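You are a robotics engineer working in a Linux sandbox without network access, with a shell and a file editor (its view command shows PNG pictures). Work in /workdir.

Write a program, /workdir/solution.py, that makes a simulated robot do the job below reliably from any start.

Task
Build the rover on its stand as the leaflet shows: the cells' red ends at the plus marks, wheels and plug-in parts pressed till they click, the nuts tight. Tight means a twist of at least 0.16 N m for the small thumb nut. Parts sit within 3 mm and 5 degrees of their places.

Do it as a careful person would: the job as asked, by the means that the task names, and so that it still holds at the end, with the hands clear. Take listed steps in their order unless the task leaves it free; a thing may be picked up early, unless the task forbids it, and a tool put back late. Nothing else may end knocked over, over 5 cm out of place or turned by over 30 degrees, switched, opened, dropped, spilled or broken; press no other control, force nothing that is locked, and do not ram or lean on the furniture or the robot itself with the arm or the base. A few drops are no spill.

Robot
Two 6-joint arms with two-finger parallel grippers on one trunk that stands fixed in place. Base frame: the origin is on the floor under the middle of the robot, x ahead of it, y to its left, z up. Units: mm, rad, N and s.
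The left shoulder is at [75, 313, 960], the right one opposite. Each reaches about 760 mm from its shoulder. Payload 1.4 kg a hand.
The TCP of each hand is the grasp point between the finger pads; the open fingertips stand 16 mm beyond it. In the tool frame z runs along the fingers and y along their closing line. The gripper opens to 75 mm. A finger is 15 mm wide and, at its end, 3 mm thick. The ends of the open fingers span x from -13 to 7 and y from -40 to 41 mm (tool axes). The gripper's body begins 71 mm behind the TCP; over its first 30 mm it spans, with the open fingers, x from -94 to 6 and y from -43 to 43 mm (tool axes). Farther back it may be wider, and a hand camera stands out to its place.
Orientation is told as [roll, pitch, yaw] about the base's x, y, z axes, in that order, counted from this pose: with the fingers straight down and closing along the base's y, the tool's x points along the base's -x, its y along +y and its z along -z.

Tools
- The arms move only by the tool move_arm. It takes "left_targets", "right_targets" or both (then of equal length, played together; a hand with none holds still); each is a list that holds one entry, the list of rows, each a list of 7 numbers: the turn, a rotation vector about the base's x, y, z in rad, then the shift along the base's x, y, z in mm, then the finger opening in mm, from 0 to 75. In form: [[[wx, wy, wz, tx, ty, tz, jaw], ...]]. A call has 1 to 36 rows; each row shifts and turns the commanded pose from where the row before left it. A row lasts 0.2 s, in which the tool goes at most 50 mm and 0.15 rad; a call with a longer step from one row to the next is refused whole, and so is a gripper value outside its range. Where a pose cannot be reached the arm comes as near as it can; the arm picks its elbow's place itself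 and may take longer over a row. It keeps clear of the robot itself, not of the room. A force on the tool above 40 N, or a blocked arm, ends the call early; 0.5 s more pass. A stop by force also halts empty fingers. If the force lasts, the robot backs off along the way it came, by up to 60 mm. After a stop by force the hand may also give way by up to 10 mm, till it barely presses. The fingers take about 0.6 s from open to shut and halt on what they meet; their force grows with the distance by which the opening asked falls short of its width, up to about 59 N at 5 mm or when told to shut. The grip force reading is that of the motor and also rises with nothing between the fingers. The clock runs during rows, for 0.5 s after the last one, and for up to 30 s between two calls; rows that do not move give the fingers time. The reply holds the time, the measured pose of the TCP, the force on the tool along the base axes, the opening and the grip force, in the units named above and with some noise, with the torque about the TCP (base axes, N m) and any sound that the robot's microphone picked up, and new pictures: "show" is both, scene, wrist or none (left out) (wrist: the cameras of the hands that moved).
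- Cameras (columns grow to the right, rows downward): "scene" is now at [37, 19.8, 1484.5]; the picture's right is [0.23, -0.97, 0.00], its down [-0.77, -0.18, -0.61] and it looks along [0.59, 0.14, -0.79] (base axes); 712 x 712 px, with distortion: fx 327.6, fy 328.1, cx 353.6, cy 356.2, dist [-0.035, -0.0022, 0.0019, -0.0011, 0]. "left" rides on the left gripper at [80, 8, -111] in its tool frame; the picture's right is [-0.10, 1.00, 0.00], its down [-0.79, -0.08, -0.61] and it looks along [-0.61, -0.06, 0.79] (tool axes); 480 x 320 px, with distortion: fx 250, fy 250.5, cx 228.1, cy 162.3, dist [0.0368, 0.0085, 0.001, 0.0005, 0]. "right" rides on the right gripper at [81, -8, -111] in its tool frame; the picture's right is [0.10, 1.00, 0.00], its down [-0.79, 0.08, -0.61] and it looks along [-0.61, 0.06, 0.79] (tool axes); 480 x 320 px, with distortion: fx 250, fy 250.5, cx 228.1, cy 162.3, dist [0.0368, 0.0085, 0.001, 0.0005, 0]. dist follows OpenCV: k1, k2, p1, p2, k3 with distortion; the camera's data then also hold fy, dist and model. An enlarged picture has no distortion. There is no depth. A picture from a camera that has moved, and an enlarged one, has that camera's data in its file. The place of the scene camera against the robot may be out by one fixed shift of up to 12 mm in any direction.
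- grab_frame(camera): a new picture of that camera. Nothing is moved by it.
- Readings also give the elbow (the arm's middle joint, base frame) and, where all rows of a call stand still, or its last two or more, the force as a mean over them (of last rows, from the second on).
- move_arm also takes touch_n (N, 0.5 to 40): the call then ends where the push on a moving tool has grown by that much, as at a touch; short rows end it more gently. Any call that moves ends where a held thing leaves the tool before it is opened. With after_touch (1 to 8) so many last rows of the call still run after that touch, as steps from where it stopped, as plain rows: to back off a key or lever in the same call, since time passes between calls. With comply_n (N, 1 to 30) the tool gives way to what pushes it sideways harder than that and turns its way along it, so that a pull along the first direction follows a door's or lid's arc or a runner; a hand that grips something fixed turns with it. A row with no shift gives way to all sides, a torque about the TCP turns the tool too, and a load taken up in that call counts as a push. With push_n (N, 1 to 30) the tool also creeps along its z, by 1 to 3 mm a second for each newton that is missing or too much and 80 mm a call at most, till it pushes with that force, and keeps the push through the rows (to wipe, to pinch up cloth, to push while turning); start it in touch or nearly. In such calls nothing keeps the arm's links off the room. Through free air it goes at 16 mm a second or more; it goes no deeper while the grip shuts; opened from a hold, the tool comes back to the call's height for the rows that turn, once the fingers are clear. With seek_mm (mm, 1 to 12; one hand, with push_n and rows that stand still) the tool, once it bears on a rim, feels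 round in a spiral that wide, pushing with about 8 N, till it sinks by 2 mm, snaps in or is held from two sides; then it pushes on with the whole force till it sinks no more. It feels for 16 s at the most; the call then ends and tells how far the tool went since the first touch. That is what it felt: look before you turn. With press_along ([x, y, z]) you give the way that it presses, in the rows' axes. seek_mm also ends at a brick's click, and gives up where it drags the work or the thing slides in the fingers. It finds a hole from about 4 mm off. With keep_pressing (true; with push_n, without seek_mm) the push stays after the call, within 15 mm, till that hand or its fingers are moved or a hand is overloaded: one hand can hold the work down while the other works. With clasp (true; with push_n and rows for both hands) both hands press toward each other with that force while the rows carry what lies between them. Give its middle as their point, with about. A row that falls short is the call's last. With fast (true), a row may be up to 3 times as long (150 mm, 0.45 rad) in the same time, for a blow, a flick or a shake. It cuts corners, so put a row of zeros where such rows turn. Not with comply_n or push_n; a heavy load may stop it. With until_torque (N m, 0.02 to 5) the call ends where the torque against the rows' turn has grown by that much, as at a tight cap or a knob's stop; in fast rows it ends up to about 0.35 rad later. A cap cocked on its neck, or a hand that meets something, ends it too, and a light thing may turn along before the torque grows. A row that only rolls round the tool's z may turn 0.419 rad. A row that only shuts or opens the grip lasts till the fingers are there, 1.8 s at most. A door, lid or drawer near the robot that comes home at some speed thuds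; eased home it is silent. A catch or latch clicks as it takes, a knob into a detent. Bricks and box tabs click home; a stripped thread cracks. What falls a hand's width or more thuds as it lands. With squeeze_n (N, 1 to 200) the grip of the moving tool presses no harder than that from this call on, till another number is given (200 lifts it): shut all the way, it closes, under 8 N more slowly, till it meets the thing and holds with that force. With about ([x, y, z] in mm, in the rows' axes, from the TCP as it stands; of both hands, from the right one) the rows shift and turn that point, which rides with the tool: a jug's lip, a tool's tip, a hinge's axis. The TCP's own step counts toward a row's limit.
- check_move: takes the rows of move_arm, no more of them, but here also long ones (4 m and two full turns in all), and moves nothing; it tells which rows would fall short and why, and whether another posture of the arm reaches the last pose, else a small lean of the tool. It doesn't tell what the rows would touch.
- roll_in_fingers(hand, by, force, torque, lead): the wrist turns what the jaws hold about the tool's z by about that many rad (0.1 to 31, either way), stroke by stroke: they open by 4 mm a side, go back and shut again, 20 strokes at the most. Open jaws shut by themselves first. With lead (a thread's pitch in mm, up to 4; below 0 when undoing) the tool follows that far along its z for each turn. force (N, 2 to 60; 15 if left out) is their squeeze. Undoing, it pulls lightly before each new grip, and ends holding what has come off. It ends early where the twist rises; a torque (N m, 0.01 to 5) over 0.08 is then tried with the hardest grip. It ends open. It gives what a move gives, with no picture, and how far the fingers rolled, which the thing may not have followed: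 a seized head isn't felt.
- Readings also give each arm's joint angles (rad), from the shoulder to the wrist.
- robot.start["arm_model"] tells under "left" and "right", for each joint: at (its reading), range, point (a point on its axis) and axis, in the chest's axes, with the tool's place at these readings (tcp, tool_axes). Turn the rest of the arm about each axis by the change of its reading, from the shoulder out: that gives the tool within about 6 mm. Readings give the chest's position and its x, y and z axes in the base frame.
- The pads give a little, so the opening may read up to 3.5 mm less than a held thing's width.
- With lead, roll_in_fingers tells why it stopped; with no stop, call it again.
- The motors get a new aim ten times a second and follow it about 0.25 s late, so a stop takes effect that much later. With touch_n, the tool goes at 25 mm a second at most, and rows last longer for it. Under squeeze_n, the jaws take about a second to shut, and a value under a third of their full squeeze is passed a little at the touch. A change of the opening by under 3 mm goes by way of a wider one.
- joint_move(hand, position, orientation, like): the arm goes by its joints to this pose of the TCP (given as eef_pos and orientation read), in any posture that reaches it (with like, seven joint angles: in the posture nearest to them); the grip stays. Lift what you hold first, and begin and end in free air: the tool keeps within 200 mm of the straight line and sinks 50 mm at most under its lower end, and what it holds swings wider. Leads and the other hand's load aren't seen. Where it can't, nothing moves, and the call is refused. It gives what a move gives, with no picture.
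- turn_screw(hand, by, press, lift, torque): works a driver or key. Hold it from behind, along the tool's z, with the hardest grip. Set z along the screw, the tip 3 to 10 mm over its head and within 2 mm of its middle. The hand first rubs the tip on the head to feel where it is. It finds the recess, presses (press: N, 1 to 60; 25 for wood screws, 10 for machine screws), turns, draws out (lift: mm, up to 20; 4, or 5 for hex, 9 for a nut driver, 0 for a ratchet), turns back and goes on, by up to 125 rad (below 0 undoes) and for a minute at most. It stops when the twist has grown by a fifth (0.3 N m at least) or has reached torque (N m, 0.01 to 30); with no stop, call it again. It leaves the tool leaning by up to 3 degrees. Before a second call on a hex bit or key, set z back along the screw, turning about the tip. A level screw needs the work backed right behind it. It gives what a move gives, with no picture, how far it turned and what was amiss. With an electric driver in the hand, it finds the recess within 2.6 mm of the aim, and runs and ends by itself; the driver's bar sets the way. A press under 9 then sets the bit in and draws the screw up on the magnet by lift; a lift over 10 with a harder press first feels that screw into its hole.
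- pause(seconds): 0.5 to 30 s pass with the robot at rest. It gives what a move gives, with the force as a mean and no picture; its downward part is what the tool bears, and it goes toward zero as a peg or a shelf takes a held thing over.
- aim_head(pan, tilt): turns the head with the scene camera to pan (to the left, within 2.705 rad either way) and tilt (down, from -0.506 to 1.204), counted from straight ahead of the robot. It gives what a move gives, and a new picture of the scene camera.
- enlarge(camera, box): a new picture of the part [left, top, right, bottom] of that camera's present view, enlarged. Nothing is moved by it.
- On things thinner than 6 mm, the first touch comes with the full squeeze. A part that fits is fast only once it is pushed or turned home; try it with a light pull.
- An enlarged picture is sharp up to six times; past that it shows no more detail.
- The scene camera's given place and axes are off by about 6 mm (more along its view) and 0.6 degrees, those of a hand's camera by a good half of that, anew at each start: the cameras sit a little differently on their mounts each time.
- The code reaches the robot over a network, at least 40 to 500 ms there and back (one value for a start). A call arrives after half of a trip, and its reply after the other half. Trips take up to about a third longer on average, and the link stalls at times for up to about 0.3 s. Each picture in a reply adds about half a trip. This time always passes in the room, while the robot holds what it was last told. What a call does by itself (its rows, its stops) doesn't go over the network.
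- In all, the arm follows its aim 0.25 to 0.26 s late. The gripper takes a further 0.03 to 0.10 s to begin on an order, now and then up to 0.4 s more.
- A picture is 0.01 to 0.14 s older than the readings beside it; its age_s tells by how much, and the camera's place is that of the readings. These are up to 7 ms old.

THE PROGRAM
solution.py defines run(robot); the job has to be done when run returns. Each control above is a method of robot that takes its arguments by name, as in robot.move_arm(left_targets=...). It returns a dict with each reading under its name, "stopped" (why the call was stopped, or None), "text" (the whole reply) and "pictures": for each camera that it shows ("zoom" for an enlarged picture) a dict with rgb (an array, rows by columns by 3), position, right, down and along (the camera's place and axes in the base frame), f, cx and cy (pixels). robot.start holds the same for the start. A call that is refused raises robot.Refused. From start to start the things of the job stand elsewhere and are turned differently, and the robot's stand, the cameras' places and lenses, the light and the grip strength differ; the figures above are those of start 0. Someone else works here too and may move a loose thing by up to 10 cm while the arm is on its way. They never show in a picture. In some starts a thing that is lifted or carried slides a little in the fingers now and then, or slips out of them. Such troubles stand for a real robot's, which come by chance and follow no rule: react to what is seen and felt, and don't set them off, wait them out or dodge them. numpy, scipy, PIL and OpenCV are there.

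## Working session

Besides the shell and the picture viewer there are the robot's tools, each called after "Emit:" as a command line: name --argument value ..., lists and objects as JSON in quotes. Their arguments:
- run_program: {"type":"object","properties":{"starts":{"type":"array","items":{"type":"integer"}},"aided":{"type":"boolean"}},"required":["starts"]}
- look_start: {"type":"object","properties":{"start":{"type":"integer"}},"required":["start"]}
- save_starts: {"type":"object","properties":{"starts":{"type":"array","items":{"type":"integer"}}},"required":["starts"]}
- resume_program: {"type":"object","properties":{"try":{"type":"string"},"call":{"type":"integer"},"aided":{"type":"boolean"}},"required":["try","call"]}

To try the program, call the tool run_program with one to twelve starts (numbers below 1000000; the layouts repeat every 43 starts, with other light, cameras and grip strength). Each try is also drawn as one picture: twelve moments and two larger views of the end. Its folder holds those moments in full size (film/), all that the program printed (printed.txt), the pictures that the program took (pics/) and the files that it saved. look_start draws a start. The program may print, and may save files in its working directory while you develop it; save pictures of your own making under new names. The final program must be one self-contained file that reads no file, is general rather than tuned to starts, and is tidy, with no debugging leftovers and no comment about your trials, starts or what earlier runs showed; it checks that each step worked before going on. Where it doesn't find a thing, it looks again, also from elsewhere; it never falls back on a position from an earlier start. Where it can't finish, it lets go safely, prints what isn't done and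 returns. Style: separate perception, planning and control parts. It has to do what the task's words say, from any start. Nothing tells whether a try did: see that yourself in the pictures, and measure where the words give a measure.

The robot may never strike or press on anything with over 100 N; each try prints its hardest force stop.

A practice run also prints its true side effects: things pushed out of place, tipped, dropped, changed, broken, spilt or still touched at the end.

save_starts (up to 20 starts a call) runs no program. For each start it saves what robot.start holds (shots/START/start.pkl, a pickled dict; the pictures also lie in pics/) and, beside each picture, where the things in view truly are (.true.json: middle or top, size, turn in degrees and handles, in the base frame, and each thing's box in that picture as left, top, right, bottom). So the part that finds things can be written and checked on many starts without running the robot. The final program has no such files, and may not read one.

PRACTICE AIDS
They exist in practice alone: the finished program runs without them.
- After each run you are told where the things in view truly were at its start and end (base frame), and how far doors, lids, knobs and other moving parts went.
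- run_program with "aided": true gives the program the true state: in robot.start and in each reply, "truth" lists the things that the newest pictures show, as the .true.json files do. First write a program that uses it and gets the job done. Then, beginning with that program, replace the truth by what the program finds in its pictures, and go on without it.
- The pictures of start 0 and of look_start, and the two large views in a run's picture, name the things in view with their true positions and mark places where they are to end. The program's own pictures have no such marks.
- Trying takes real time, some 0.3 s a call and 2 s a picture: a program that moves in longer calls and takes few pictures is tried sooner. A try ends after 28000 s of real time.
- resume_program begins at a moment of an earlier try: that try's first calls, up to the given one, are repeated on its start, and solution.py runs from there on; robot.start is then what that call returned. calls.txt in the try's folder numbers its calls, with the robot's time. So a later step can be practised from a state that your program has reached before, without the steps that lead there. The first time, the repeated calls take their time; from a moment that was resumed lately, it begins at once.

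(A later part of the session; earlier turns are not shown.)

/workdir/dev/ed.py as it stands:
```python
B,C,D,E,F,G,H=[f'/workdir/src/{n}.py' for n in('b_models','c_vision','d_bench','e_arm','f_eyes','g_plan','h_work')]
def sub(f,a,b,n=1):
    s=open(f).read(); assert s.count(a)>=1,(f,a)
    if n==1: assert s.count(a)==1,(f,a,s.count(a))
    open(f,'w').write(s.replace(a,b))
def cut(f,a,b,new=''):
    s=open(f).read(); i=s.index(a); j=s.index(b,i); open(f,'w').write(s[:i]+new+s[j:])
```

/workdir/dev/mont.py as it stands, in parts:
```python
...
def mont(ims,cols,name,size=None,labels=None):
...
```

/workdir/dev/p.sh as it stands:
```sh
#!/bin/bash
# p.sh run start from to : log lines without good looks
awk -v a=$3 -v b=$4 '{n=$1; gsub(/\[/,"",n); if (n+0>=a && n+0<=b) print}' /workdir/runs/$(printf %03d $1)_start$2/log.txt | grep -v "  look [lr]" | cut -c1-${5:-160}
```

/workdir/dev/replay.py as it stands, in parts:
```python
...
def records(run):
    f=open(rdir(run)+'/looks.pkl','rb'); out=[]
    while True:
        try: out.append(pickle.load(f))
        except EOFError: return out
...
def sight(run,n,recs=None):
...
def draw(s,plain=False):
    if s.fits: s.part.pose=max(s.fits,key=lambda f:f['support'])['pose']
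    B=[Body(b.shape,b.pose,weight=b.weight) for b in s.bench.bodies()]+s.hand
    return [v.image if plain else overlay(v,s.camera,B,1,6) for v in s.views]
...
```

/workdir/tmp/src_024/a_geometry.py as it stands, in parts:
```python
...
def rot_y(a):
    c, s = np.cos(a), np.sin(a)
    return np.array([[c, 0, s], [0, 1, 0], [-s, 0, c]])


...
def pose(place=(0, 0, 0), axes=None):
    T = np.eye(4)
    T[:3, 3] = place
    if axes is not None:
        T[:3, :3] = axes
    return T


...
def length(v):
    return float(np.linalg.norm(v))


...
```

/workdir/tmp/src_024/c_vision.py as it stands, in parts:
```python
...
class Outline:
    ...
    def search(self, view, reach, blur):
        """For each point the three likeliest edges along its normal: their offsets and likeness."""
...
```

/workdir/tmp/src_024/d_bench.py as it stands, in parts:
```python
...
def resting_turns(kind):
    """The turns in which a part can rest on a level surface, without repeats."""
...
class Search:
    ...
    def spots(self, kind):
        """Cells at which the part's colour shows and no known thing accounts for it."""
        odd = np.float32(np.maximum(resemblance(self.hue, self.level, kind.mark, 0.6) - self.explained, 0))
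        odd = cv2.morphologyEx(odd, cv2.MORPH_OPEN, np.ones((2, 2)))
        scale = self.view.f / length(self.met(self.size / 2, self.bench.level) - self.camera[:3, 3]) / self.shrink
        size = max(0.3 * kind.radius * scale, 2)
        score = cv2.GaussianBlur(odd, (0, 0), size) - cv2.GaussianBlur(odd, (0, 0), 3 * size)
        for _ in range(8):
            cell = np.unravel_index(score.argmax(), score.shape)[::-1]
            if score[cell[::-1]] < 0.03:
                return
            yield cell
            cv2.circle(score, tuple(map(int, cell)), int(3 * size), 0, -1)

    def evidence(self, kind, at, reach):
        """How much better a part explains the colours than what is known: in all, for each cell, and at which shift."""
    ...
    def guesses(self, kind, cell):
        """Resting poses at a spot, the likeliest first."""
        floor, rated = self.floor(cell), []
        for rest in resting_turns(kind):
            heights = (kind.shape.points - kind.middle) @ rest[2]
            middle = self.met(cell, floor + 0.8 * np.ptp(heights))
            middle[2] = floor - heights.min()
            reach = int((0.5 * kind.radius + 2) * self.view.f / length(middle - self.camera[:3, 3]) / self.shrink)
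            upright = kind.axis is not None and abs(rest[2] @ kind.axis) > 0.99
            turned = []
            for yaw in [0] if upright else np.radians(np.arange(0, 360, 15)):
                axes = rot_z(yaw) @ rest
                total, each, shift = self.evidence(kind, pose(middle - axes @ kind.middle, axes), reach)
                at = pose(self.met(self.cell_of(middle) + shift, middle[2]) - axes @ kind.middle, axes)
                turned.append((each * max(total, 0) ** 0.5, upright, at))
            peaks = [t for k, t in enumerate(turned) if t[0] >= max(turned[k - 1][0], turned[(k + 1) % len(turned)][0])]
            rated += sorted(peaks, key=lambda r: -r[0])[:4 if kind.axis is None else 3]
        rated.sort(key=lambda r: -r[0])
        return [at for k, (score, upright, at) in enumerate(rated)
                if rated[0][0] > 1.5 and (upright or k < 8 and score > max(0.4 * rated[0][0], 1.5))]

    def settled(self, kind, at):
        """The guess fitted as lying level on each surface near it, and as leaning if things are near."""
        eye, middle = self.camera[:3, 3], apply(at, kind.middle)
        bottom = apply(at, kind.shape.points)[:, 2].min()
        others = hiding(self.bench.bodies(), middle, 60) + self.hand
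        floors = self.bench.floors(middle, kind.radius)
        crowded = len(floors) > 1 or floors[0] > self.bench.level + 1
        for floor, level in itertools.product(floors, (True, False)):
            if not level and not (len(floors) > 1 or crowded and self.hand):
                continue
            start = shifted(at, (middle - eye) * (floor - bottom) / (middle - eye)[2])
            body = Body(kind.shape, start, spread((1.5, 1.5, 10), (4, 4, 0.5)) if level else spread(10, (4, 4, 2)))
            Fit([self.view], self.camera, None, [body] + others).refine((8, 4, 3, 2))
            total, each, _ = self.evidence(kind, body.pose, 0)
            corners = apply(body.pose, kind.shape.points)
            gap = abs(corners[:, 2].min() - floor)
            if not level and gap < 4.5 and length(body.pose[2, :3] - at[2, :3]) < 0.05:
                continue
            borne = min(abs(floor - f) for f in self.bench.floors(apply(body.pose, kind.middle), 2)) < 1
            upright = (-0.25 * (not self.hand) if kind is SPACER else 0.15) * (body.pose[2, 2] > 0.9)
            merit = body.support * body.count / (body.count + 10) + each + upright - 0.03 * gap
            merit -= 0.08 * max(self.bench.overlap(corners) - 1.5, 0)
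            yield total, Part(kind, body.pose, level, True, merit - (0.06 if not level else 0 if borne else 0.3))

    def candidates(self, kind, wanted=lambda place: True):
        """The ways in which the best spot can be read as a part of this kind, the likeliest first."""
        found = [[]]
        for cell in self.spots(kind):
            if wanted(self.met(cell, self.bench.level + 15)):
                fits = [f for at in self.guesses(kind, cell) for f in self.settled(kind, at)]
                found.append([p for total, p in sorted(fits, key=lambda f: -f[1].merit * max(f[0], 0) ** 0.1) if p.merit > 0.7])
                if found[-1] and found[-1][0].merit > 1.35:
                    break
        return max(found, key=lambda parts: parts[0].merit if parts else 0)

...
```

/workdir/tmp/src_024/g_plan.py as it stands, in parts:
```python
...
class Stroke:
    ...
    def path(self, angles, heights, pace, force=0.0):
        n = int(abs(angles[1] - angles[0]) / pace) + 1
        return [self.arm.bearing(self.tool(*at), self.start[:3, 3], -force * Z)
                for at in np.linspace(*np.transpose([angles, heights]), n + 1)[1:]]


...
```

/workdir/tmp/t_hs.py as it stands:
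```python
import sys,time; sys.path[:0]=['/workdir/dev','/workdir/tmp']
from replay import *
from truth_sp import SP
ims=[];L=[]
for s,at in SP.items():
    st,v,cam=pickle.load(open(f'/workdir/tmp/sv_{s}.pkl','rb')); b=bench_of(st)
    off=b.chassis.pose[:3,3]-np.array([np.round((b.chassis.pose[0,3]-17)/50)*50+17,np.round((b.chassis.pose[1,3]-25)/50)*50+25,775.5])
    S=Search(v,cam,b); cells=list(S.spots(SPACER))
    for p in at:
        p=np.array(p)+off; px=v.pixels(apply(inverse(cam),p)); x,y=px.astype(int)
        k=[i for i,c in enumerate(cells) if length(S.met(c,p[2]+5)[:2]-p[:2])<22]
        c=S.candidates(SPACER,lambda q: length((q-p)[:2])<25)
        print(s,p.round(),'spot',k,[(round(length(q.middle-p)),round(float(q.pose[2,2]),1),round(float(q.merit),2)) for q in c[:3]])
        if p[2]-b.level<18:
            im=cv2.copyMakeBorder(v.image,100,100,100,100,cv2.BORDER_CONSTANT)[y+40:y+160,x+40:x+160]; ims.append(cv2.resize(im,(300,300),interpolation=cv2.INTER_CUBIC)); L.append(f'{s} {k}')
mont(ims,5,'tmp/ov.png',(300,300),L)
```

View /workdir/runs/024_start65/film.png

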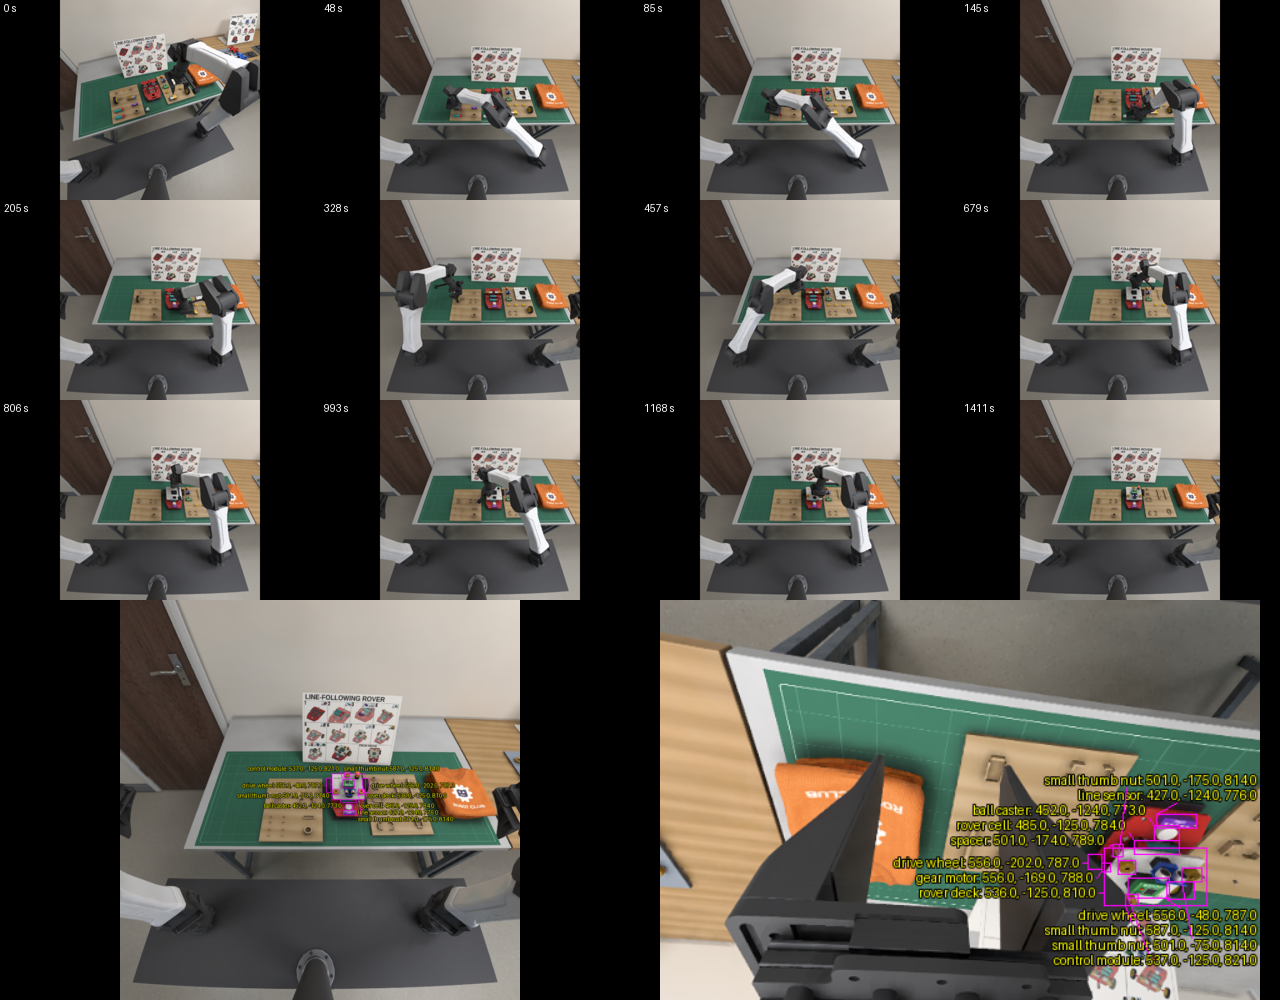

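```bash
cd /workdir && grep -a " left <" runs/024_start65/log.txt | tail -3 && cat > tmp/e7.py <<'EOF'
import sys; sys.path.insert(0,'dev')
from ed import *
sub(D,'''        """Cells at which the part's colour shows and no known thing accounts for it."""
''','''        """Cells at which the part's colour shows and no known thing accounts for it; a streak gives only one."""
''')
sub(D,'''        for _ in range(8):
            cell = np.unravel_index(score.argmax(), score.shape)[::-1]
            if score[cell[::-1]] < 0.03:
                return
            yield cell
            cv2.circle(score, tuple(map(int, cell)), int(3 * size), 0, -1)
''','''        for _ in range(10):
            cell, peak = tuple(map(int, np.unravel_index(score.argmax(), score.shape)[::-1])), float(score.max())
            if peak < 0.03:
                return
            yield cell
            _, _, patch, (_, _, *extent) = cv2.floodFill(score.copy(), None, cell, 0, 0.7 * peak, peak, cv2.FLOODFILL_FIXED_RANGE)
            if max(extent) > 14 * size:
                score[cv2.dilate(patch[1:-1, 1:-1], np.ones((int(2 * size),) * 2)) > 0] = 0
            cv2.circle(score, cell, int(3 * size), 0, -1)
''')
sub(D,'''        """Resting poses at a spot, the likeliest first."""
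        floor, rated = self.floor(cell), []
        for rest in resting_turns(kind):
''','''        """Resting poses at a spot, the likeliest first, each with whether it leans; a spacer may lean on a board's edge."""
        floors, rated = self.bench.floors(self.met(cell, self.floor(cell) + 5), kind.radius), []
        rests = [(self.floor(cell), rest, False) for rest in resting_turns(kind)]
        rests += [(min(floors), rot_y(angle), True) for angle in (0.8, 1.15) if kind is SPACER and len(floors) > 1]
        for floor, rest, leans in rests:
''')
sub(D,"turned.append((each * max(total, 0) ** 0.5, upright, at))","turned.append((each * max(total, 0) ** 0.5, upright, at, leans))")
sub(D,'''        return [at for k, (score, upright, at) in enumerate(rated)
''','''        return [(at, leans) for k, (score, upright, at, leans) in enumerate(rated)
''')
sub(D,"    def settled(self, kind, at):","    def settled(self, kind, at, leans):")
sub(D,'''        for floor, level in itertools.product(floors, (True, False)):
            if not level and not (len(floors) > 1 or crowded and self.hand):
''','''        for floor, level in [(min(floors), False)] if leans else itertools.product(floors, (True, False)):
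            if not level and not (len(floors) > 1 or crowded and self.hand):
''')
sub(D,"if not level and gap < 4.5 and length(","if not (level or leans) and gap < 4.5 and length(")
sub(D,"fits = [f for at in self.guesses(kind, cell) for f in self.settled(kind, at)]","fits = [f for guess in self.guesses(kind, cell) for f in self.settled(kind, *guess)]")
EOF
python3 tmp/e7.py; cat > tmp/t_loc.py <<'EOF'
import sys,re; sys.path[:0]=['/workdir/dev','/workdir/src']
from replay import *
ims=[];L=[]
for a in sys.argv[1:]:
    run,ns=a.split(':'); recs=records(run)
    for n in map(int,ns.split(',')):
        s=sight(run,n,recs); part=s.part; S=s.search()
        others=S.candidates(part.kind,lambda p: length((p-part.middle)[:2])<40)[:5]
        R=[(s.fit(part.pose,part.freedom),part.level,0)]+[(s.fit(p.pose,p.freedom),p.level,p.merit) for p in others]
        print(run,n,' | '.join(f"z{b.pose[2,2]:.2f} {'L' if l else 'n'} s{b.support:.2f}/{b.count} m{m:.2f} e{S.evidence(part.kind,b.pose,0)[0]:.0f},{S.evidence(part.kind,b.pose,0)[1]:.2f}" for b,l,m in R))
        b=max(R,key=lambda r:r[0].support+0.06*r[1])[0]; part.pose=b.pose; s.fits=[]; ims.append(draw(s)[-1]); L.append(f'{run} {n}')
mont(ims,4,'tmp/ov.png',(400,267),L)
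EOF
python3 tmp/t_loc.py 24/68:384,390,393,478,481 23/25:826,840,880,891,894,919 22/18:423,549,556 22/19:301 24/140:351
```

```text
812 left <0.2 -0.2 -0.0 | -0.3 0.1 -0.3> 0.89 74
856 left <-0.2 0.2 -0.4 | -0.5 -0.1 0.8> 0.91 547
889 left <-0.0 1.3 0.1 | -0.2 -0.0 0.6> 0.97 492
24/68 384 z0.96 n s0.36/105 m0.00 e-196,-0.78 | z1.00 L s0.71/132 m0.90 e79,0.36 | z1.00 L s0.61/166 m0.73 e61,0.25
24/68 390 z1.00 L s0.65/134 m0.00 e112,0.45 | z0.53 n s0.94/116 m0.95 e179,0.31 | z0.19 n s0.80/154 m0.85 e208,0.36 | z-0.16 n s0.86/152 m0.83 e208,0.36 | z1.00 L s0.63/130 m0.90 e107,0.43 | z-0.00 L s0.86/107 m0.74 e207,0.39
24/68 393 z1.00 L s0.62/156 m0.00 e114,0.41 | z-0.14 n s0.76/170 m0.92 e203,0.31 | z1.00 n s0.58/147 m0.89 e116,0.41 | z1.00 L s0.66/158 m0.85 e114,0.40 | z-0.00 L s0.83/119 m0.71 e209,0.36
24/68 478 z1.00 L s0.62/131 m0.00 e110,0.42 | z0.01 L s0.95/110 m1.02 e244,0.44 | z-0.01 L s0.94/109 m1.01 e244,0.44 | z1.00 L s0.51/140 m0.79 e107,0.41
24/68 481 z1.00 L s0.65/153 m0.00 e119,0.39 | z-0.01 L s0.94/122 m1.04 e281,0.43 | z0.01 L s0.94/128 m1.00 e283,0.43 | z1.00 L s0.51/156 m0.99 e130,0.42
23/25 826 z1.00 n s0.27/116 m0.00 e-198,-0.78
23/25 840 z1.00 n s0.42/115 m0.00 e-177,-0.69
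23/25 880 z1.00 L s0.39/113 m0.00 e-134,-0.91
23/25 891 z0.00 L s0.52/111 m0.00 e-8,-0.04 | z0.67 n s0.82/123 m1.21 e72,0.62 | z0.94 n s0.62/187 m0.94 e66,0.54
23/25 894 z0.00 L s0.65/94 m0.00 e-0,-0.00
23/25 919 z-0.00 L s0.70/143 m0.00 e17,0.14 | z0.00 L s0.93/158 m0.98 e35,0.30 | z-0.01 L s0.94/155 m0.96 e35,0.30
22/18 423 z1.00 L s0.36/189 m0.00 e-57,-0.64
22/18 549 z1.00 L s0.26/33 m0.00 e-58,-0.40
22/18 556 z-0.01 L s0.56/95 m0.00 e-137,-0.44
22/19 301 z1.00 n s0.34/149 m0.00 e-71,-0.83
24/140 351 z1.00 L s0.44/202 m0.00 e67,0.34 | z1.00 L s0.57/190 m0.91 e94,0.49 | z0.01 L s0.71/186 m0.85 e87,0.22 | z-0.01 L s0.69/181 m0.82 e88,0.22 | z-0.09 n s0.66/163 m0.75 e75,0.17 | z0.11 n s0.71/159 m0.74 e79,0.18
```

View /workdir/tmp/ov.png

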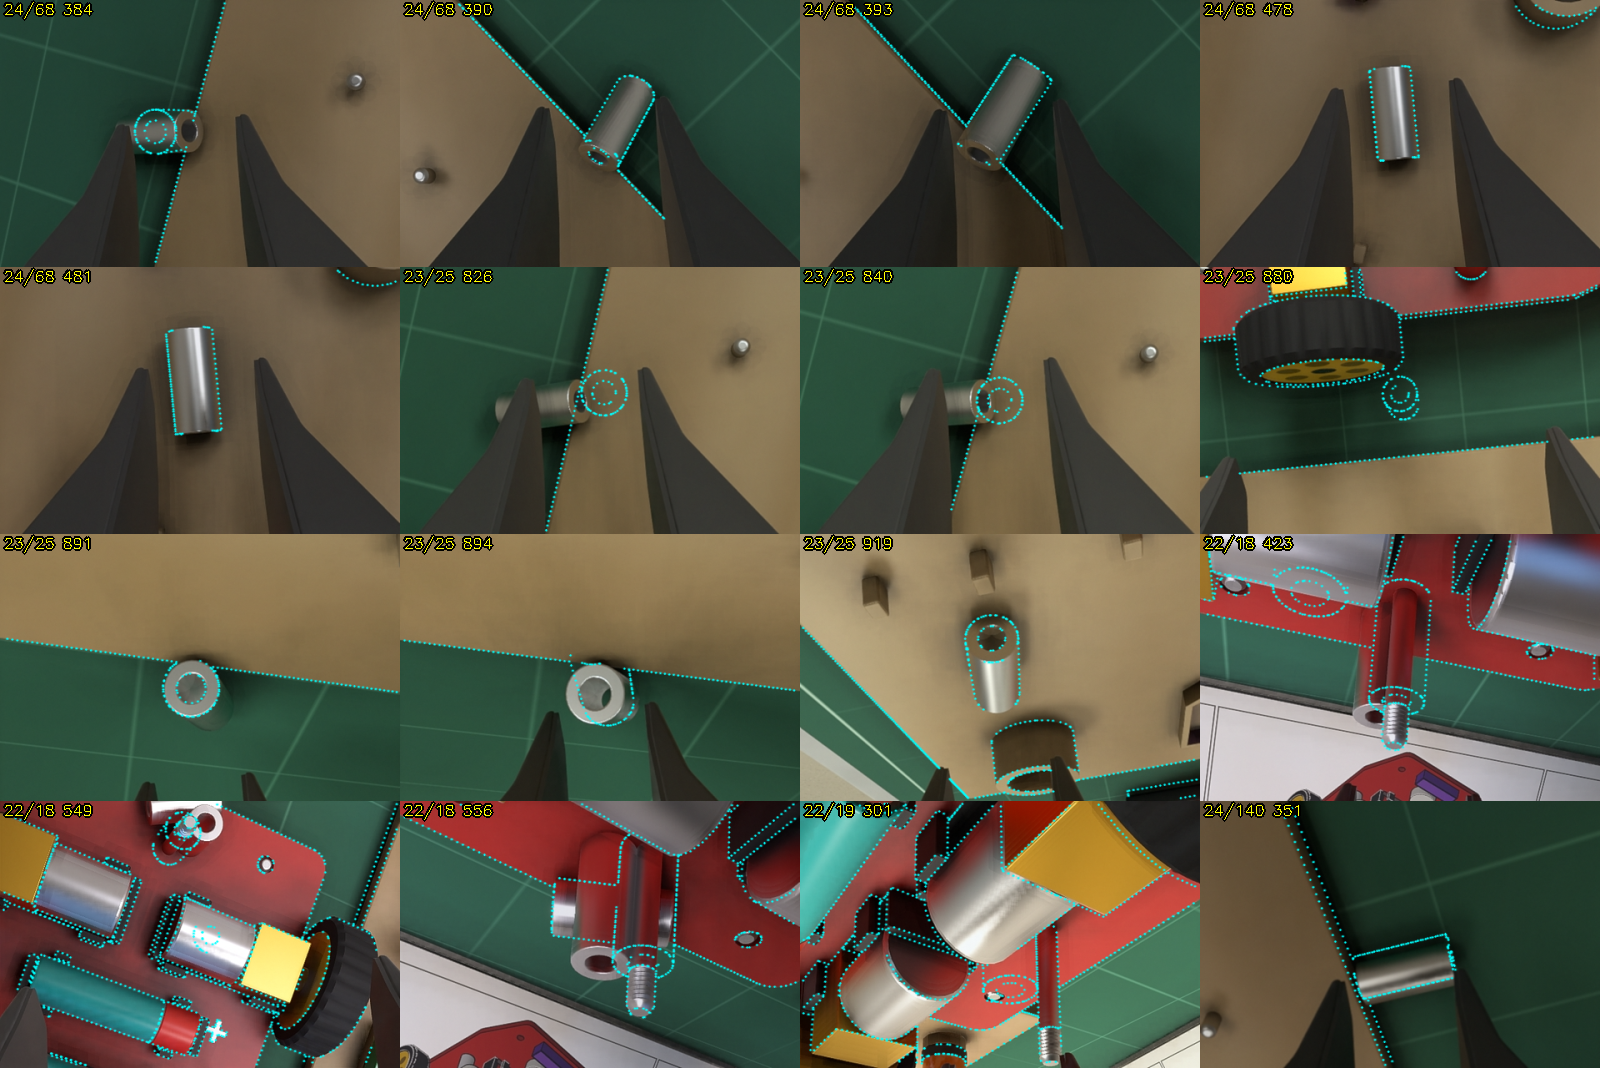

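```bash
cd /workdir && dev/p.sh 24 68 660 712 150 | grep -av "look [lr]" | head -60; python3 tmp/t_hs.py | grep "^27\|^28\|^68\|^140"; cat src/e_arm.py | sed -n 100,289p
```

```text
664   slid? <-0.1 -0.1 0.0 | -0.1 0.0 -0.0> 0.47 <-5.5 11.1 0.1 | 0.6 0.4 -0.2> 0.47
664 hold <-0.1 0.1 -0.1 | -0.0 -0.1 -0.0> 0.47 156
667   slid? <0.0 -0.1 0.0 | 0.1 -0.0 0.0> 0.43 <3.9 -11.3 -0.1 | 2.0 0.7 -0.2> 0.55
667 hold <-0.2 12.0 -0.1 | 1.6 0.0 1.5> 0.55 149
668 ready <0.2 0.1 -0.1 | 0.1 -0.3 -0.3>
669 probe 0.93 <-0.7 0.1 0.1 | -0.3 -1.0 39.0> 39.50
670 felt <-1.2 -1.1 0.1 | 3.3 -1.6 44.4>
675 probe 0.91 <0.2 -0.4 0.2 | 1.4 0.1 38.4> 39.50
676 felt <0.9 0.0 0.6 | -0.7 3.6 38.4>
682 probe 0.94 <4.3 4.1 -0.1 | -12.1 15.4 9.0> 39.50
685   slid? <-0.0 -0.1 -0.0 | -0.2 -0.0 0.0> 0.42 <-7.1 15.8 1.6 | -0.8 -0.3 -0.7> 0.39
685 hold <-0.1 0.1 -0.0 | -0.1 -0.1 -0.1> 0.42 148
685 seen <4.3 1.1 0.4 | -8.8 11.3 10.0>
689 FAST 10.00 9.62
690 pushed 2 <3.0 2.2 0.6 | -12.5 9.9 7.6>
694 left <0.0 -0.1 -0.0 | -0.6 -0.3 0.0> 0.24 159
694 !! right spacer: the spacer has not stayed where it was put
   [695 move_arm ] left hand out of reach, approached as far as the arm can: row 2 (row 2: joint 4 at its end (1 is at the shoulder); short by 22.0 mm
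695 carry right spacer right cost 0.1 w13 +12 +8 (0, 0, 52, 0.18) (0, 0, 52, 0.32) from [494. -73. 809.]
   [696 move_arm ] stopped in row 4 (left hand): the force on the tool passed its limit at 40 N (the readings are from after the stop)
696 !! right spacer: the left arm was stopped: stopped in row 4 (left hand): the force on the tool passed its limit at 40 N (the readings are from aft
697 carry right spacer right cost 0.0 w13 +12 +14 (7, 0, 59, 0.29) (7, 0, 59, 0.29) from [494. -73. 809.]
704 locate spacer <67.4 71.9 -70.9 | -0.6 53.7 -7.7> True [0.20 0.99 0.99] 180
708 locate spacer <-0.1 -0.0 -0.1 | -0.1 -0.1 -0.2> True [0.93 0.86 0.85] 152
708 !! right spacer: no hand can get at the spacer
711 locate spacer <0.0 0.0 0.1 | -0.0 -0.0 -0.3> True [0.92 0.63] 145
711 !! right spacer: no hand can get at the spacer
27 [547. 249. 758.] spot [4] [(2, 1.0, 1.37)]
27 [507. 268. 758.] spot [5] [(2, 1.0, 1.28)]
27 [434. 139. 768.] spot [3] [(1, 1.0, 1.32)]
28 [525. 348. 761.] spot [5] [(2, 1.0, 1.27)]
28 [465. 350. 771.] spot [4] [(2, 1.0, 1.37), (14, 1.0, 1.32), (13, 1.0, 1.25)]
28 [437. 341. 771.] spot [2] [(2, 1.0, 1.29)]
68 [572. 244. 783.] spot [6] [(2, 1.0, 1.32)]
68 [678. 255. 773.] spot [5] [(3, 1.0, 1.32)]
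68 [646. 242. 771.] spot [2, 9] [(19, 1.0, 1.14), (8, 0.6, 1.11), (30, 1.0, 1.04)]
140 [548. 361. 747.] spot [0, 8] [(15, 1.0, 0.93), (15, 1.0, 0.83), (26, 1.0, 0.8)]
140 [487. 306. 765.] spot [5] [(3, 1.0, 1.26)]
140 [412. 340. 765.] spot [4] [(3, 1.0, 1.34)]
            step = difference(T, self.last)
            fade = np.ones(24)
            fade[self.LOCAL] = np.exp(-(length(step[3:]) + 200 * length(step[:3]) + 8) / 200)
            self.state = self.state * fade
            self.doubt = self.doubt * np.outer(fade, fade) + np.diag((1 - fade ** 2) * self.DEVIATION ** 2)
        self.last = T

    def loosen(self, times):
        """Allow for a local error some times larger than is usual."""
        self.doubt = self.doubt + np.diag(np.r_[np.zeros(18), times * self.DEVIATION[self.LOCAL]] ** 2)

    def effects(self, q, place):
        """How each number of the state turns and shifts a frame that the tool carries at a place."""
        T, points, axes = self.linkage.chain(q + self.bent(q))
        base = self.base()
        points, axes = apply(base, points), axes @ base[:3, :3].T
        joints = np.c_[axes, np.cross(axes, place - points)].T
        rigid = [np.block([[np.eye(3), np.zeros((3, 3))], [np.cross(np.eye(3), place - about).T, np.eye(3)]])
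                 for about in (points[0], apply(base, T[:3, 3]))]
        return np.hstack([joints, joints * self.loads(q), *rigid])

    def spread(self, q, place):
        effects = self.effects(q, place)
        return effects @ self.doubt @ effects.T

    def learn(self, q, mount, seen, doubt):
        """Take in where a fit, begun from this filter's own guess, has found the camera."""
        before, prior = self.state.copy(), self.doubt
        for _ in range(3):
            camera = self.tool(q) @ mount
            effects = self.effects(q, camera[:3, 3])
            expected = effects @ prior @ effects.T
            gain = prior @ effects.T @ np.linalg.inv(expected)
            self.state = before + gain @ (difference(seen, camera) + effects @ (self.state - before))
        gained = np.linalg.inv(doubt) - np.linalg.inv(expected) + np.diag([1e2] * 3 + [1e-3] * 3)
        noise = 3 * np.linalg.inv(gained) + spread(0.1, 0.3)
        self.doubt = prior - prior @ effects.T @ np.linalg.inv(expected + noise) @ effects @ prior


# ======================================================================
# Control: moving an arm against the friction in its joints
# ======================================================================

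class Slip(Exception):
    """A part has slipped in the fingers or out of them."""


class Arm:
    """One arm with its gripper. Poses are true poses of the tool on the bench.

    load is the part that it holds, and hold that part's pose in the tool frame. Friction lets each joint trail
    its aim by up to a play; aim is reckoned from the rows sent and drawn toward what the readings tell.
    shunned lists tool poses that have not worked, each with a cost.
    """

    PLAY = np.array([2.6, 7.5, 3.0, 3.2, 3.4, 2.7]) / 1000
    STIFFNESS = np.array([80, 80, 80, 10, 10, 10]) * 1000.0
    LONGEST_CALL = 36

    def __init__(self, robot, name):
        self.robot, self.name = robot, name
        self.linkage = Linkage(robot.start, name)
        self.calibration = Calibration(self.linkage)
        self.load = self.hold = self.held_width = self.halt = None
        self.jaw, self.sounds, self.shunned = WIDEST_JAW, [], []
        self.read(robot.start)
        self.aim = self.target = self.q
        self.unsure = 3.0
        self.mount = inverse(self.linkage.tool(self.q)) @ View(robot.start["pictures"][name]).reported

    def read(self, reply):
        self.sounds += re.findall(r"\w+", " ".join(re.findall(r"heard:(.*)", reply["text"])))
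        if self.name + "_eef_pos" in reply:
            axes = Rotation.from_euler("xyz", reply[self.name + "_orientation"]).as_matrix() @ np.diag([-1.0, 1, -1])
            self.q = self.linkage.joints(pose(reply[self.name + "_eef_pos"], axes))
            self.width = reply[self.name + "_gripper_width"]

    @property
    def pose(self):
        return self.calibration.tool(self.q)

    def stops(self):
        """The least and the greatest motor angles; a joint's offset brings one of its stops nearer."""
        offsets = self.calibration.state[Calibration.OFFSET]
        return self.linkage.ranges[:, 0] - np.minimum(offsets, 0), self.linkage.ranges[:, 1] - np.maximum(offsets, 0)

    def within_reach(self, q):
        low, high = self.stops()
        low[2] = self.linkage.straight_elbow() + 0.14
        return np.clip(q, low + 0.012, high - 0.012)

    def margin(self, q):
        """How far, in rad, a posture keeps from the joints' stops and, in like measure, from singular postures."""
        low, high = self.stops()
        spare = (Linkage.UPPER_ARM + length(Linkage.FOREARM)) * (1 - np.cos((q[..., 2] - self.linkage.straight_elbow()) / 2))
        return np.min([np.minimum(q - low, high - q).min(axis=-1), spare / 130, (np.sin(q[..., 4]) - 0.35) / 2], axis=0)

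    def levers(self, q, point, way):
        """The torque in each joint, in N mm, for each newton that the hand exerts at a point."""
        return way @ self.calibration.effects(q, point)[3:, :6]

    def bearing(self, tool, point, force):
        """The aim with which the arm, if it is held up at a tool pose, exerts a force at a point and nothing else."""
        q = self.calibration.joints(tool)
        return q + self.levers(q, point, force) / self.STIFFNESS

    def softness(self, point, way):
        """By how many millimetres the hand gives at a point for each newton."""
        return np.sum(self.levers(self.q, point, way) ** 2 / self.STIFFNESS)

    def send(self, rows, **options):
        """Play some rows; tell whether they ran to their end, and else note why not in halt."""
        for k in range(0, len(rows), self.LONGEST_CALL):
            call = [[float(v) for v in (*row, self.jaw)] for row in rows[k:k + self.LONGEST_CALL]]
            reply = self.robot.move_arm(**{self.name + "_targets": [call]}, show="none", **options)
            self.read(reply)
            self.halt = reply["stopped"] or ("the pose is out of reach" if "out of reach" in reply["text"] else None)
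            if self.halt:
                self.aim, self.unsure = self.q, 3.0
            if self.load is not None and self.width < self.held_width - 5:
                self.aim, self.unsure = self.q, 3.0
                raise Slip(f"the {self.load.kind.name} has slipped")
            if self.halt:
                return False
        return True

    def follow(self, path, pause=0, rest=0, free=True, **options):
        """Lead the joints through a path, each one's aim ahead of it by its play, with still rows before and after."""
        path, rows = np.array([self.q, *map(self.within_reach, path)]), []
        leads = self.PLAY * np.tanh((path - path[np.maximum(np.arange(len(path)) - 4, 0)]) / 0.002)
        last, self.target = self.linkage.tool(self.aim), path[-1]
        for q in (path + leads)[1:]:
            aim = self.linkage.tool(q)
            step = difference(aim, last)
            n = int(max(length(step[:3]) / 0.147, length(step[3:]) / 48)) + 1
            rows += [step / n] * n
            last, self.aim = aim, q
        if not self.send([np.zeros(6)] * pause + rows + [np.zeros(6)] * rest, **options):
            return False
        self.unsure += 0.1 + 4 * length(self.q - path[0])
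        if free:
            self.take_stock()
        return True

    def take_stock(self):
        """In free air, the way by which the arm has missed its target tells how its aim lies."""
        self.aim = self.aim + (self.q - self.target) * self.unsure / (1 + self.unsure)
        self.unsure /= 1 + self.unsure

    def move(self, path, **options):
        """Follow a path that has to run to its end."""
        if not self.follow(path, **options):
            raise Trouble(f"the {self.name} arm was stopped: {self.halt}")

    def line(self, goal, pace, start=None):
        """Joint angles along the straight way to a pose, pace mm apart."""
        start = self.pose if start is None else start
        step = difference(goal, start)
        n = int(max(length(step[3:]), 150 * length(step[:3])) / pace) + 1
        return [self.calibration.joints(nudged(start, step * k / n)) for k in range(1, n + 1)]

    def sweep(self, goal, start=None):
        """Joint angles evenly spaced from one posture to another."""
        start = self.q if start is None else start
        n = int(np.max(np.abs(goal - start) * [13, 13, 9, 7, 7, 7])) + 1
        return list(np.linspace(start, goal, n + 1)[1:])

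    def go(self, goal, pace, **options):
        self.move(self.line(goal, pace), **options)

    def settle(self, goal, way, within, tries=4):
        """Bring the tool near a pose in free air; a miss along one way counts for less."""
        for _ in range(tries):
            miss = difference(goal, self.pose)
            if length(miss[3:] - 0.6 * way * (way @ miss[3:])) < within and length(miss[:3]) < 0.012:
                return
            self.go(goal, 5)

    def grip(self, opening, squeeze=200, rest=0):
        self.jaw = float(np.clip(opening, 0, WIDEST_JAW))
        self.send([np.zeros(6)] * (1 + rest), squeeze_n=squeeze)

    def can_reach(self, tools):
        """Ask the robot whether its own body lets the tool pass through some poses."""
        postures = [self.q] + [self.within_reach(self.calibration.joints(T)) for T in tools]
        path = [self.linkage.tool(q) for q in [*np.linspace(*postures[:2], 10), *postures[2:]]]
        rows = [[float(v) for v in (*difference(b, a), self.jaw)] for a, b in zip(path, path[1:])]
        text = self.robot.check_move(**{self.name + "_targets": [rows]})["text"]
        short = re.search(r"fall short: rows? ([\d, ]+)", text)
        return short is None or max(map(int, re.findall(r"\d+", short.group(1)))) < 9
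```

```bash
cd /workdir && grep -a -n "^ *\[\?69[0-7] \|^69[0-7]" runs/024_start68/trace.txt | cut -c1-420 | head -20; echo; dev/p.sh 24 27 150 210 170 | grep -av "look [lr]" | head -50
```

```text
419:690 t955.5 l rows 16 sum [-0.01, -0.01, 0.0, 1.69, -2.44, -15.39] jaw 0 pos [492.1, -64.2, 812.1] ori [-0.103, 0.447, -2.812] F [-5.4, 1.7, 8.4] w 11.2
420:691 t956.7 l rows 2 sum [0.0, 0.0, 0.0, 0.0, 0.0, 0.0] jaw 17 pos [488.8, -56.8, 810.1] ori [-0.147, 0.445, -2.822] F [-4.3, 1.0, 7.0] w 17.2
421:692 t958.8 l rows 6 sum [0.23, 0.17, 0.02, -38.51, 44.24, -0.41] jaw 17 pos [482.7, -51.0, 809.5] ori [-0.209, 0.431, -2.858] F [4.3, -7.0, 3.8] w 17.6
422:695 t960.8 l rows 6 sum [0.06, 0.05, -0.0, -10.99, 12.1, 13.11] jaw 17 pos [481.5, -50.9, 808.0] ori [-0.218, 0.435, -2.869] F [1.9, -3.9, 6.0] w 17.6
423:696 t962.3 l rows 21 sum [-0.51, -0.25, 2.78, -253.0, 529.61, 213.05] jaw 17 pos [504.0, 28.0, 810.8] ori [-0.159, 0.264, -2.604] F [3.0, -2.0, 0.4] w 17.3
424:697 t964.2 l rows 6 sum [0.0, 0.01, 0.0, 0.24, -1.22, 40.92] jaw 17 pos [498.1, 32.0, 845.9] ori [-0.208, 0.251, -2.616] F [3.8, -4.7, -0.5] w 17.3

151 down <0.2 -0.1 -0.0 | 0.2 0.7 0.7>
152 shut 24.70 27.00 <0.3 0.3 -0.1 | -0.4 0.5 0.3> <0.0 0.3 -0.1 | -0.7 -0.2 -0.4>
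154 grasped <-1.6 0.0 -0.0 | -0.3 -0.4 -0.2> 0.96 89
155 lifted 2.00
159 hold <0.2 -0.2 0.1 | -0.1 -0.1 0.1> 0.95 91
162 hold <0.2 -0.1 0.1 | -0.1 -0.1 -0.0> 0.96 92
163 ready <0.2 0.2 -0.2 | 0.0 0.1 -0.6>
164 probe 1.56 <-0.3 0.5 0.1 | -1.5 0.8 9.8> 14.50
   [165 move_arm ] left hand out of reach, approached as far as the arm can: row 1 (row 1: the arm would meet the robot's body; short by 3.0 mm and 0.0 rad)
165 pushed 13 <-0.4 0.5 0.0 | -1.6 -0.0 8.8>
   [166 move_arm ] left hand out of reach, approached as far as the arm can: row 1 (row 1: the arm would meet the robot's body; short by 12.0 mm and 0.035 rad)
166 !! caster: the left arm was stopped: the pose is out of reach
168 carry caster right cost 0.0 w27 +12 +14 (0, 0, 52, 0.32) (0, 0, 52, 0.32) from [301. -20. 773.]
174 locate caster <-0.1 0.0 -0.0 | 1.2 0.7 0.1> True [0.55 0.38 0.42 0.43 0.56 0.45] 101
177 locate caster <-150.7 96.8 -0.3 | -0.3 -0.5 32.2> True [0.55 0.63 0.44 0.42 0.40 0.37] 228
177 !! caster: the caster has been moved
178 carry caster left cost 24.1 w27 +12 +12 (0, 0, 51, 0.32) (0, 0, 52, 0.3) from [301. -19. 806.] -> [408. 231. 780.]
184 locate caster <0.1 0.1 0.0 | -1.1 -0.2 -0.3> True [0.56 0.59 0.42 0.45 0.46 0.42] 217
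187 locate caster <0.0 -0.0 -0.0 | 0.0 -0.0 -0.4> True [0.59 0.59 0.37 0.55 0.51 0.45] 236
188 down <-0.4 0.0 -0.2 | -0.4 -0.6 0.7>
189 shut 25.00 27.00 <-0.4 0.0 -0.2 | -0.4 -0.6 0.5> <-0.0 -0.0 -0.0 | 0.0 0.0 -0.2>
191 grasped <-0.3 -0.5 -0.0 | 0.1 0.6 -0.6> 0.68 239
192 lifted 0.89
195   slid? <-0.1 0.0 0.0 | -0.1 -0.1 -0.0> 0.45 <16.0 -5.7 -0.2 | -2.6 -6.8 -0.3> 0.67
195 hold <-0.0 -17.0 -0.0 | 7.3 0.1 0.3> 0.67 221
   [202 move_arm ] stopped in row 1 (left hand): the force on the tool passed its limit at 40 N (the readings are from after the stop)
205 left <0.0 0.2 0.0 | -0.1 0.2 -0.0> 0.11 146
205 !! caster: the caster has not stayed where it was put
205 carry caster left cost 18.9 w27 +12 +12 (37, 0, 86, 0.27) (52, -6, 0, 0.14) from [408. 231. 780.] -> [384. 213. 767.]
```

```bash
cd /workdir && python3 dev/replay.py zoom 24/27 162 174 177 184 191 195 plain 174 177 184 && grep -a "^16[0-8] " runs/024_start27/trace.txt | cut -c1-200; sed -n '/^CASTER/,/^$/p' src/b_models.py; sed -n 1,99p src/e_arm.py
```

```text
160 t262.5 l rows 5 sum [-0.02, -0.01, 0.02, 2.62, 0.61, -25.83] jaw 0 pos [293.5, -30.5, 825.7] ori [0.082, 0.429, -3.084] F [0.9, 0.3, 0.8] w 24.7
163 t264.0 l rows 1 sum [-0.01, -0.01, -0.01, -1.15, -1.49, 0.89] jaw 0 pos [292.8, -30.4, 823.0] ori [0.085, 0.431, -3.089] F [-0.1, -2.0, -0.7] w 24.7
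164 t266.1 l rows 7 sum [0.02, 0.03, 0.0, -4.7, 5.52, -13.84] jaw 0 pos [291.2, -29.8, 815.9] ori [0.096, 0.424, -3.081] F [0.0, -0.4, 0.7] w 24.7
165 t266.9 l rows 16 sum [-0.04, -0.04, 0.0, 6.86, -8.23, 1.5] jaw 0 pos [291.1, -30.6, 814.9] ori [0.098, 0.424, -3.081] F [0.0, 0.2, 0.5] w 24.7
166 t267.8 l rows 28 sum [0.02, 0.01, -0.0, -2.05, 2.79, -5.66] jaw 0 pos [291.7, -31.2, 814.2] ori [0.099, 0.426, -3.081] F [0.8, 0.1, 2.0] w 24.7
167 t268.9 l rows 2 sum [0.0, 0.0, 0.0, 0.0, 0.0, 0.0] jaw 34 pos [289.7, -27.1, 810.9] ori [0.08, 0.419, -3.093] F [-0.5, -0.4, 0.8] w 33.6
168 t270.8 l rows 6 sum [0.01, 0.01, -0.0, -0.73, 4.04, 35.91] jaw 34 pos [286.2, -19.5, 838.3] ori [0.038, 0.4, -3.11] F [-0.3, 2.3, -1.3] w 33.6
CASTER = Kind(
    "caster", [lathe([(4, 0), (6, 2), (7.3, 4.5)], STEEL, 16, plain=True, shiny=True), cylinder(10, 4.5, 14.5, NYLON, shiny=True),
               lathe([(13.4, 14.5), (13.4, 25.5), (12.7, 26.2)], NYLON, 32, shiny=True)],
    upright_pinches(0, (23, 24.5), X, 27) + [((0, 0, 13.1), Z, 26.2, 1.5), ((0, 0, 17.5), X, 27, 1.5), ((0, 0, 9.5), X, 20, 2.5)],
    NYLON, 14.5, push=13, axis=Z)

from d_bench import *


# ======================================================================
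# The arms: kinematics, and what the hand cameras teach about their errors
# ======================================================================

class Linkage:
    """The six joints of one arm, as its motors reckon them."""

    SHOULDER, UPPER_ARM, FOREARM, WRIST, TOOL = 20.0, 264.0, (-60.0, 0, 245.0), 74.0, (44.0, 0, 166.3)

    def __init__(self, start, name):
        model = start["arm_model"][name]
        self.sign = 1 if name == "right" else -1
        self.ranges = np.array([r for r in model["range"] if r[1] > r[0]])
        self.base = np.array(start["chest position"]) + [*model["point"][0][:2], 0]

    def chain(self, q):
        """The tool's pose, and a point on each joint's axis with that axis."""
        place, R, points, axes = self.base, np.eye(3), [], []
        for angle, axis, link in zip(q, (self.sign * Z, Y, Y, Y, self.sign * X, Y),
                                     (self.SHOULDER * X, self.UPPER_ARM * Z, self.FOREARM, self.WRIST * Z, 0 * Z, 0 * Z)):
            points.append(place)
            axes.append(R @ axis)
            R = R @ (rot_x if axis[0] else rot_y if axis[1] else rot_z)(angle * axis.sum())
            place = place + R @ link
        R = R @ rot_x(-self.sign * np.pi / 2)
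        return pose(place + R @ self.TOOL, R), np.array(points), np.array(axes)

    def tool(self, q):
        return self.chain(q)[0]

    def joints(self, T):
        """The joint angles for one pose or an array of them; a pose out of reach gives a straight elbow."""
        s, R = self.sign, T[..., :3, :3]
        x, y, z = np.moveaxis(T[..., :3, 3] - R @ self.TOOL - self.base, -1, 0)
        swing = np.arctan2(y, x)
        M = R @ rot_x(s * np.pi / 2)
        c, n = np.cos(swing)[..., None], np.sin(swing)[..., None]
        outward, sideways = c * M[..., 0, :] + n * M[..., 1, :], c * M[..., 1, :] - n * M[..., 0, :]
        slope = np.arctan2(s * outward[..., 1], s * M[..., 2, 1]) % (2 * np.pi)
        out, up = np.hypot(x, y) - self.SHOULDER - self.WRIST * np.sin(slope), z - self.WRIST * np.cos(slope)
        a, b = self.UPPER_ARM, length(self.FOREARM)
        bend = np.arccos(np.clip((out ** 2 + up ** 2 - a * a - b * b) / (2 * a * b), -1, 1))
        lift = np.arctan2(out, up) - np.arctan2(b * np.sin(bend), a + b * np.cos(bend))
        elbow = bend + self.straight_elbow()
        return np.stack([s * swing, lift, elbow, slope - lift - elbow, np.arccos(np.clip(sideways[..., 1], -1, 1)),
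                         np.arctan2(s * sideways[..., 0], -s * sideways[..., 2])], axis=-1)

    def straight_elbow(self):
        return np.arctan2(-self.FOREARM[0], self.FOREARM[2])


class Calibration:
    """A Kalman filter for where the tool truly is on the bench, given the motors' angles.

    Its state: joint offsets, the joints' sag per N m, the base's turn and shift, and a local turn and
    shift of the tool, which fades as the tool moves on.
    """

    OFFSET, SAG, BASE, LOCAL = (slice(k, k + 6) for k in (0, 6, 12, 18))
    DEVIATION = np.r_[np.radians([0.8, 0.8, 0.8, 2.5, 2.5, 2.8, 0.2, 0.2, 0.2, 1, 1, 1, 0.7, 0.7, 0.7]), 10, 10, 12,
                      np.radians([0.25] * 3), [1.2] * 3]
    MASSES = np.array([0, 0.8, 0.6, 0.4, 0.4, 1.0])

    def __init__(self, linkage):
        self.linkage, self.last = linkage, None
        self.state, self.doubt = np.zeros(24), np.diag(self.DEVIATION ** 2)

    def loads(self, q):
        """The torque of the arm's weight about each joint."""
        T, points, axes = self.linkage.chain(q)
        middles = (points + np.vstack([points[1:], T[:3, 3]])) / 2
        return np.array([np.cross(self.MASSES[j:] @ (middles[j:] - points[j]), -9.81e-3 * Z) @ axes[j] for j in range(6)])

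    def bent(self, q):
        return self.state[self.OFFSET] + self.state[self.SAG] * self.loads(q)

    def base(self):
        return nudged(pose(self.linkage.base), self.state[self.BASE]) @ pose(-self.linkage.base)

    def tool(self, q):
        return nudged(self.base() @ self.linkage.tool(q + self.bent(q)), self.state[self.LOCAL])

    def joints(self, T):
        """The motor angles that bring the tool to one pose, or to each of an array of poses."""
        T = np.array(T)
        T[..., :3, :3] = turn(-self.state[self.LOCAL][:3]) @ T[..., :3, :3]
        T[..., :3, 3] -= self.state[self.LOCAL][3:]
        q = self.linkage.joints(inverse(self.base()) @ T)
        if q.ndim == 1:
            return q - self.bent(q - self.bent(q))
        return q - self.bent(np.array([0, 0.6, 1.2, 1.1, 1.57, 0]))

    def arrive(self, q):
        """Let the local error fade by the way that the tool has come."""
        T = self.linkage.tool(q)
        if self.last is not None:
```

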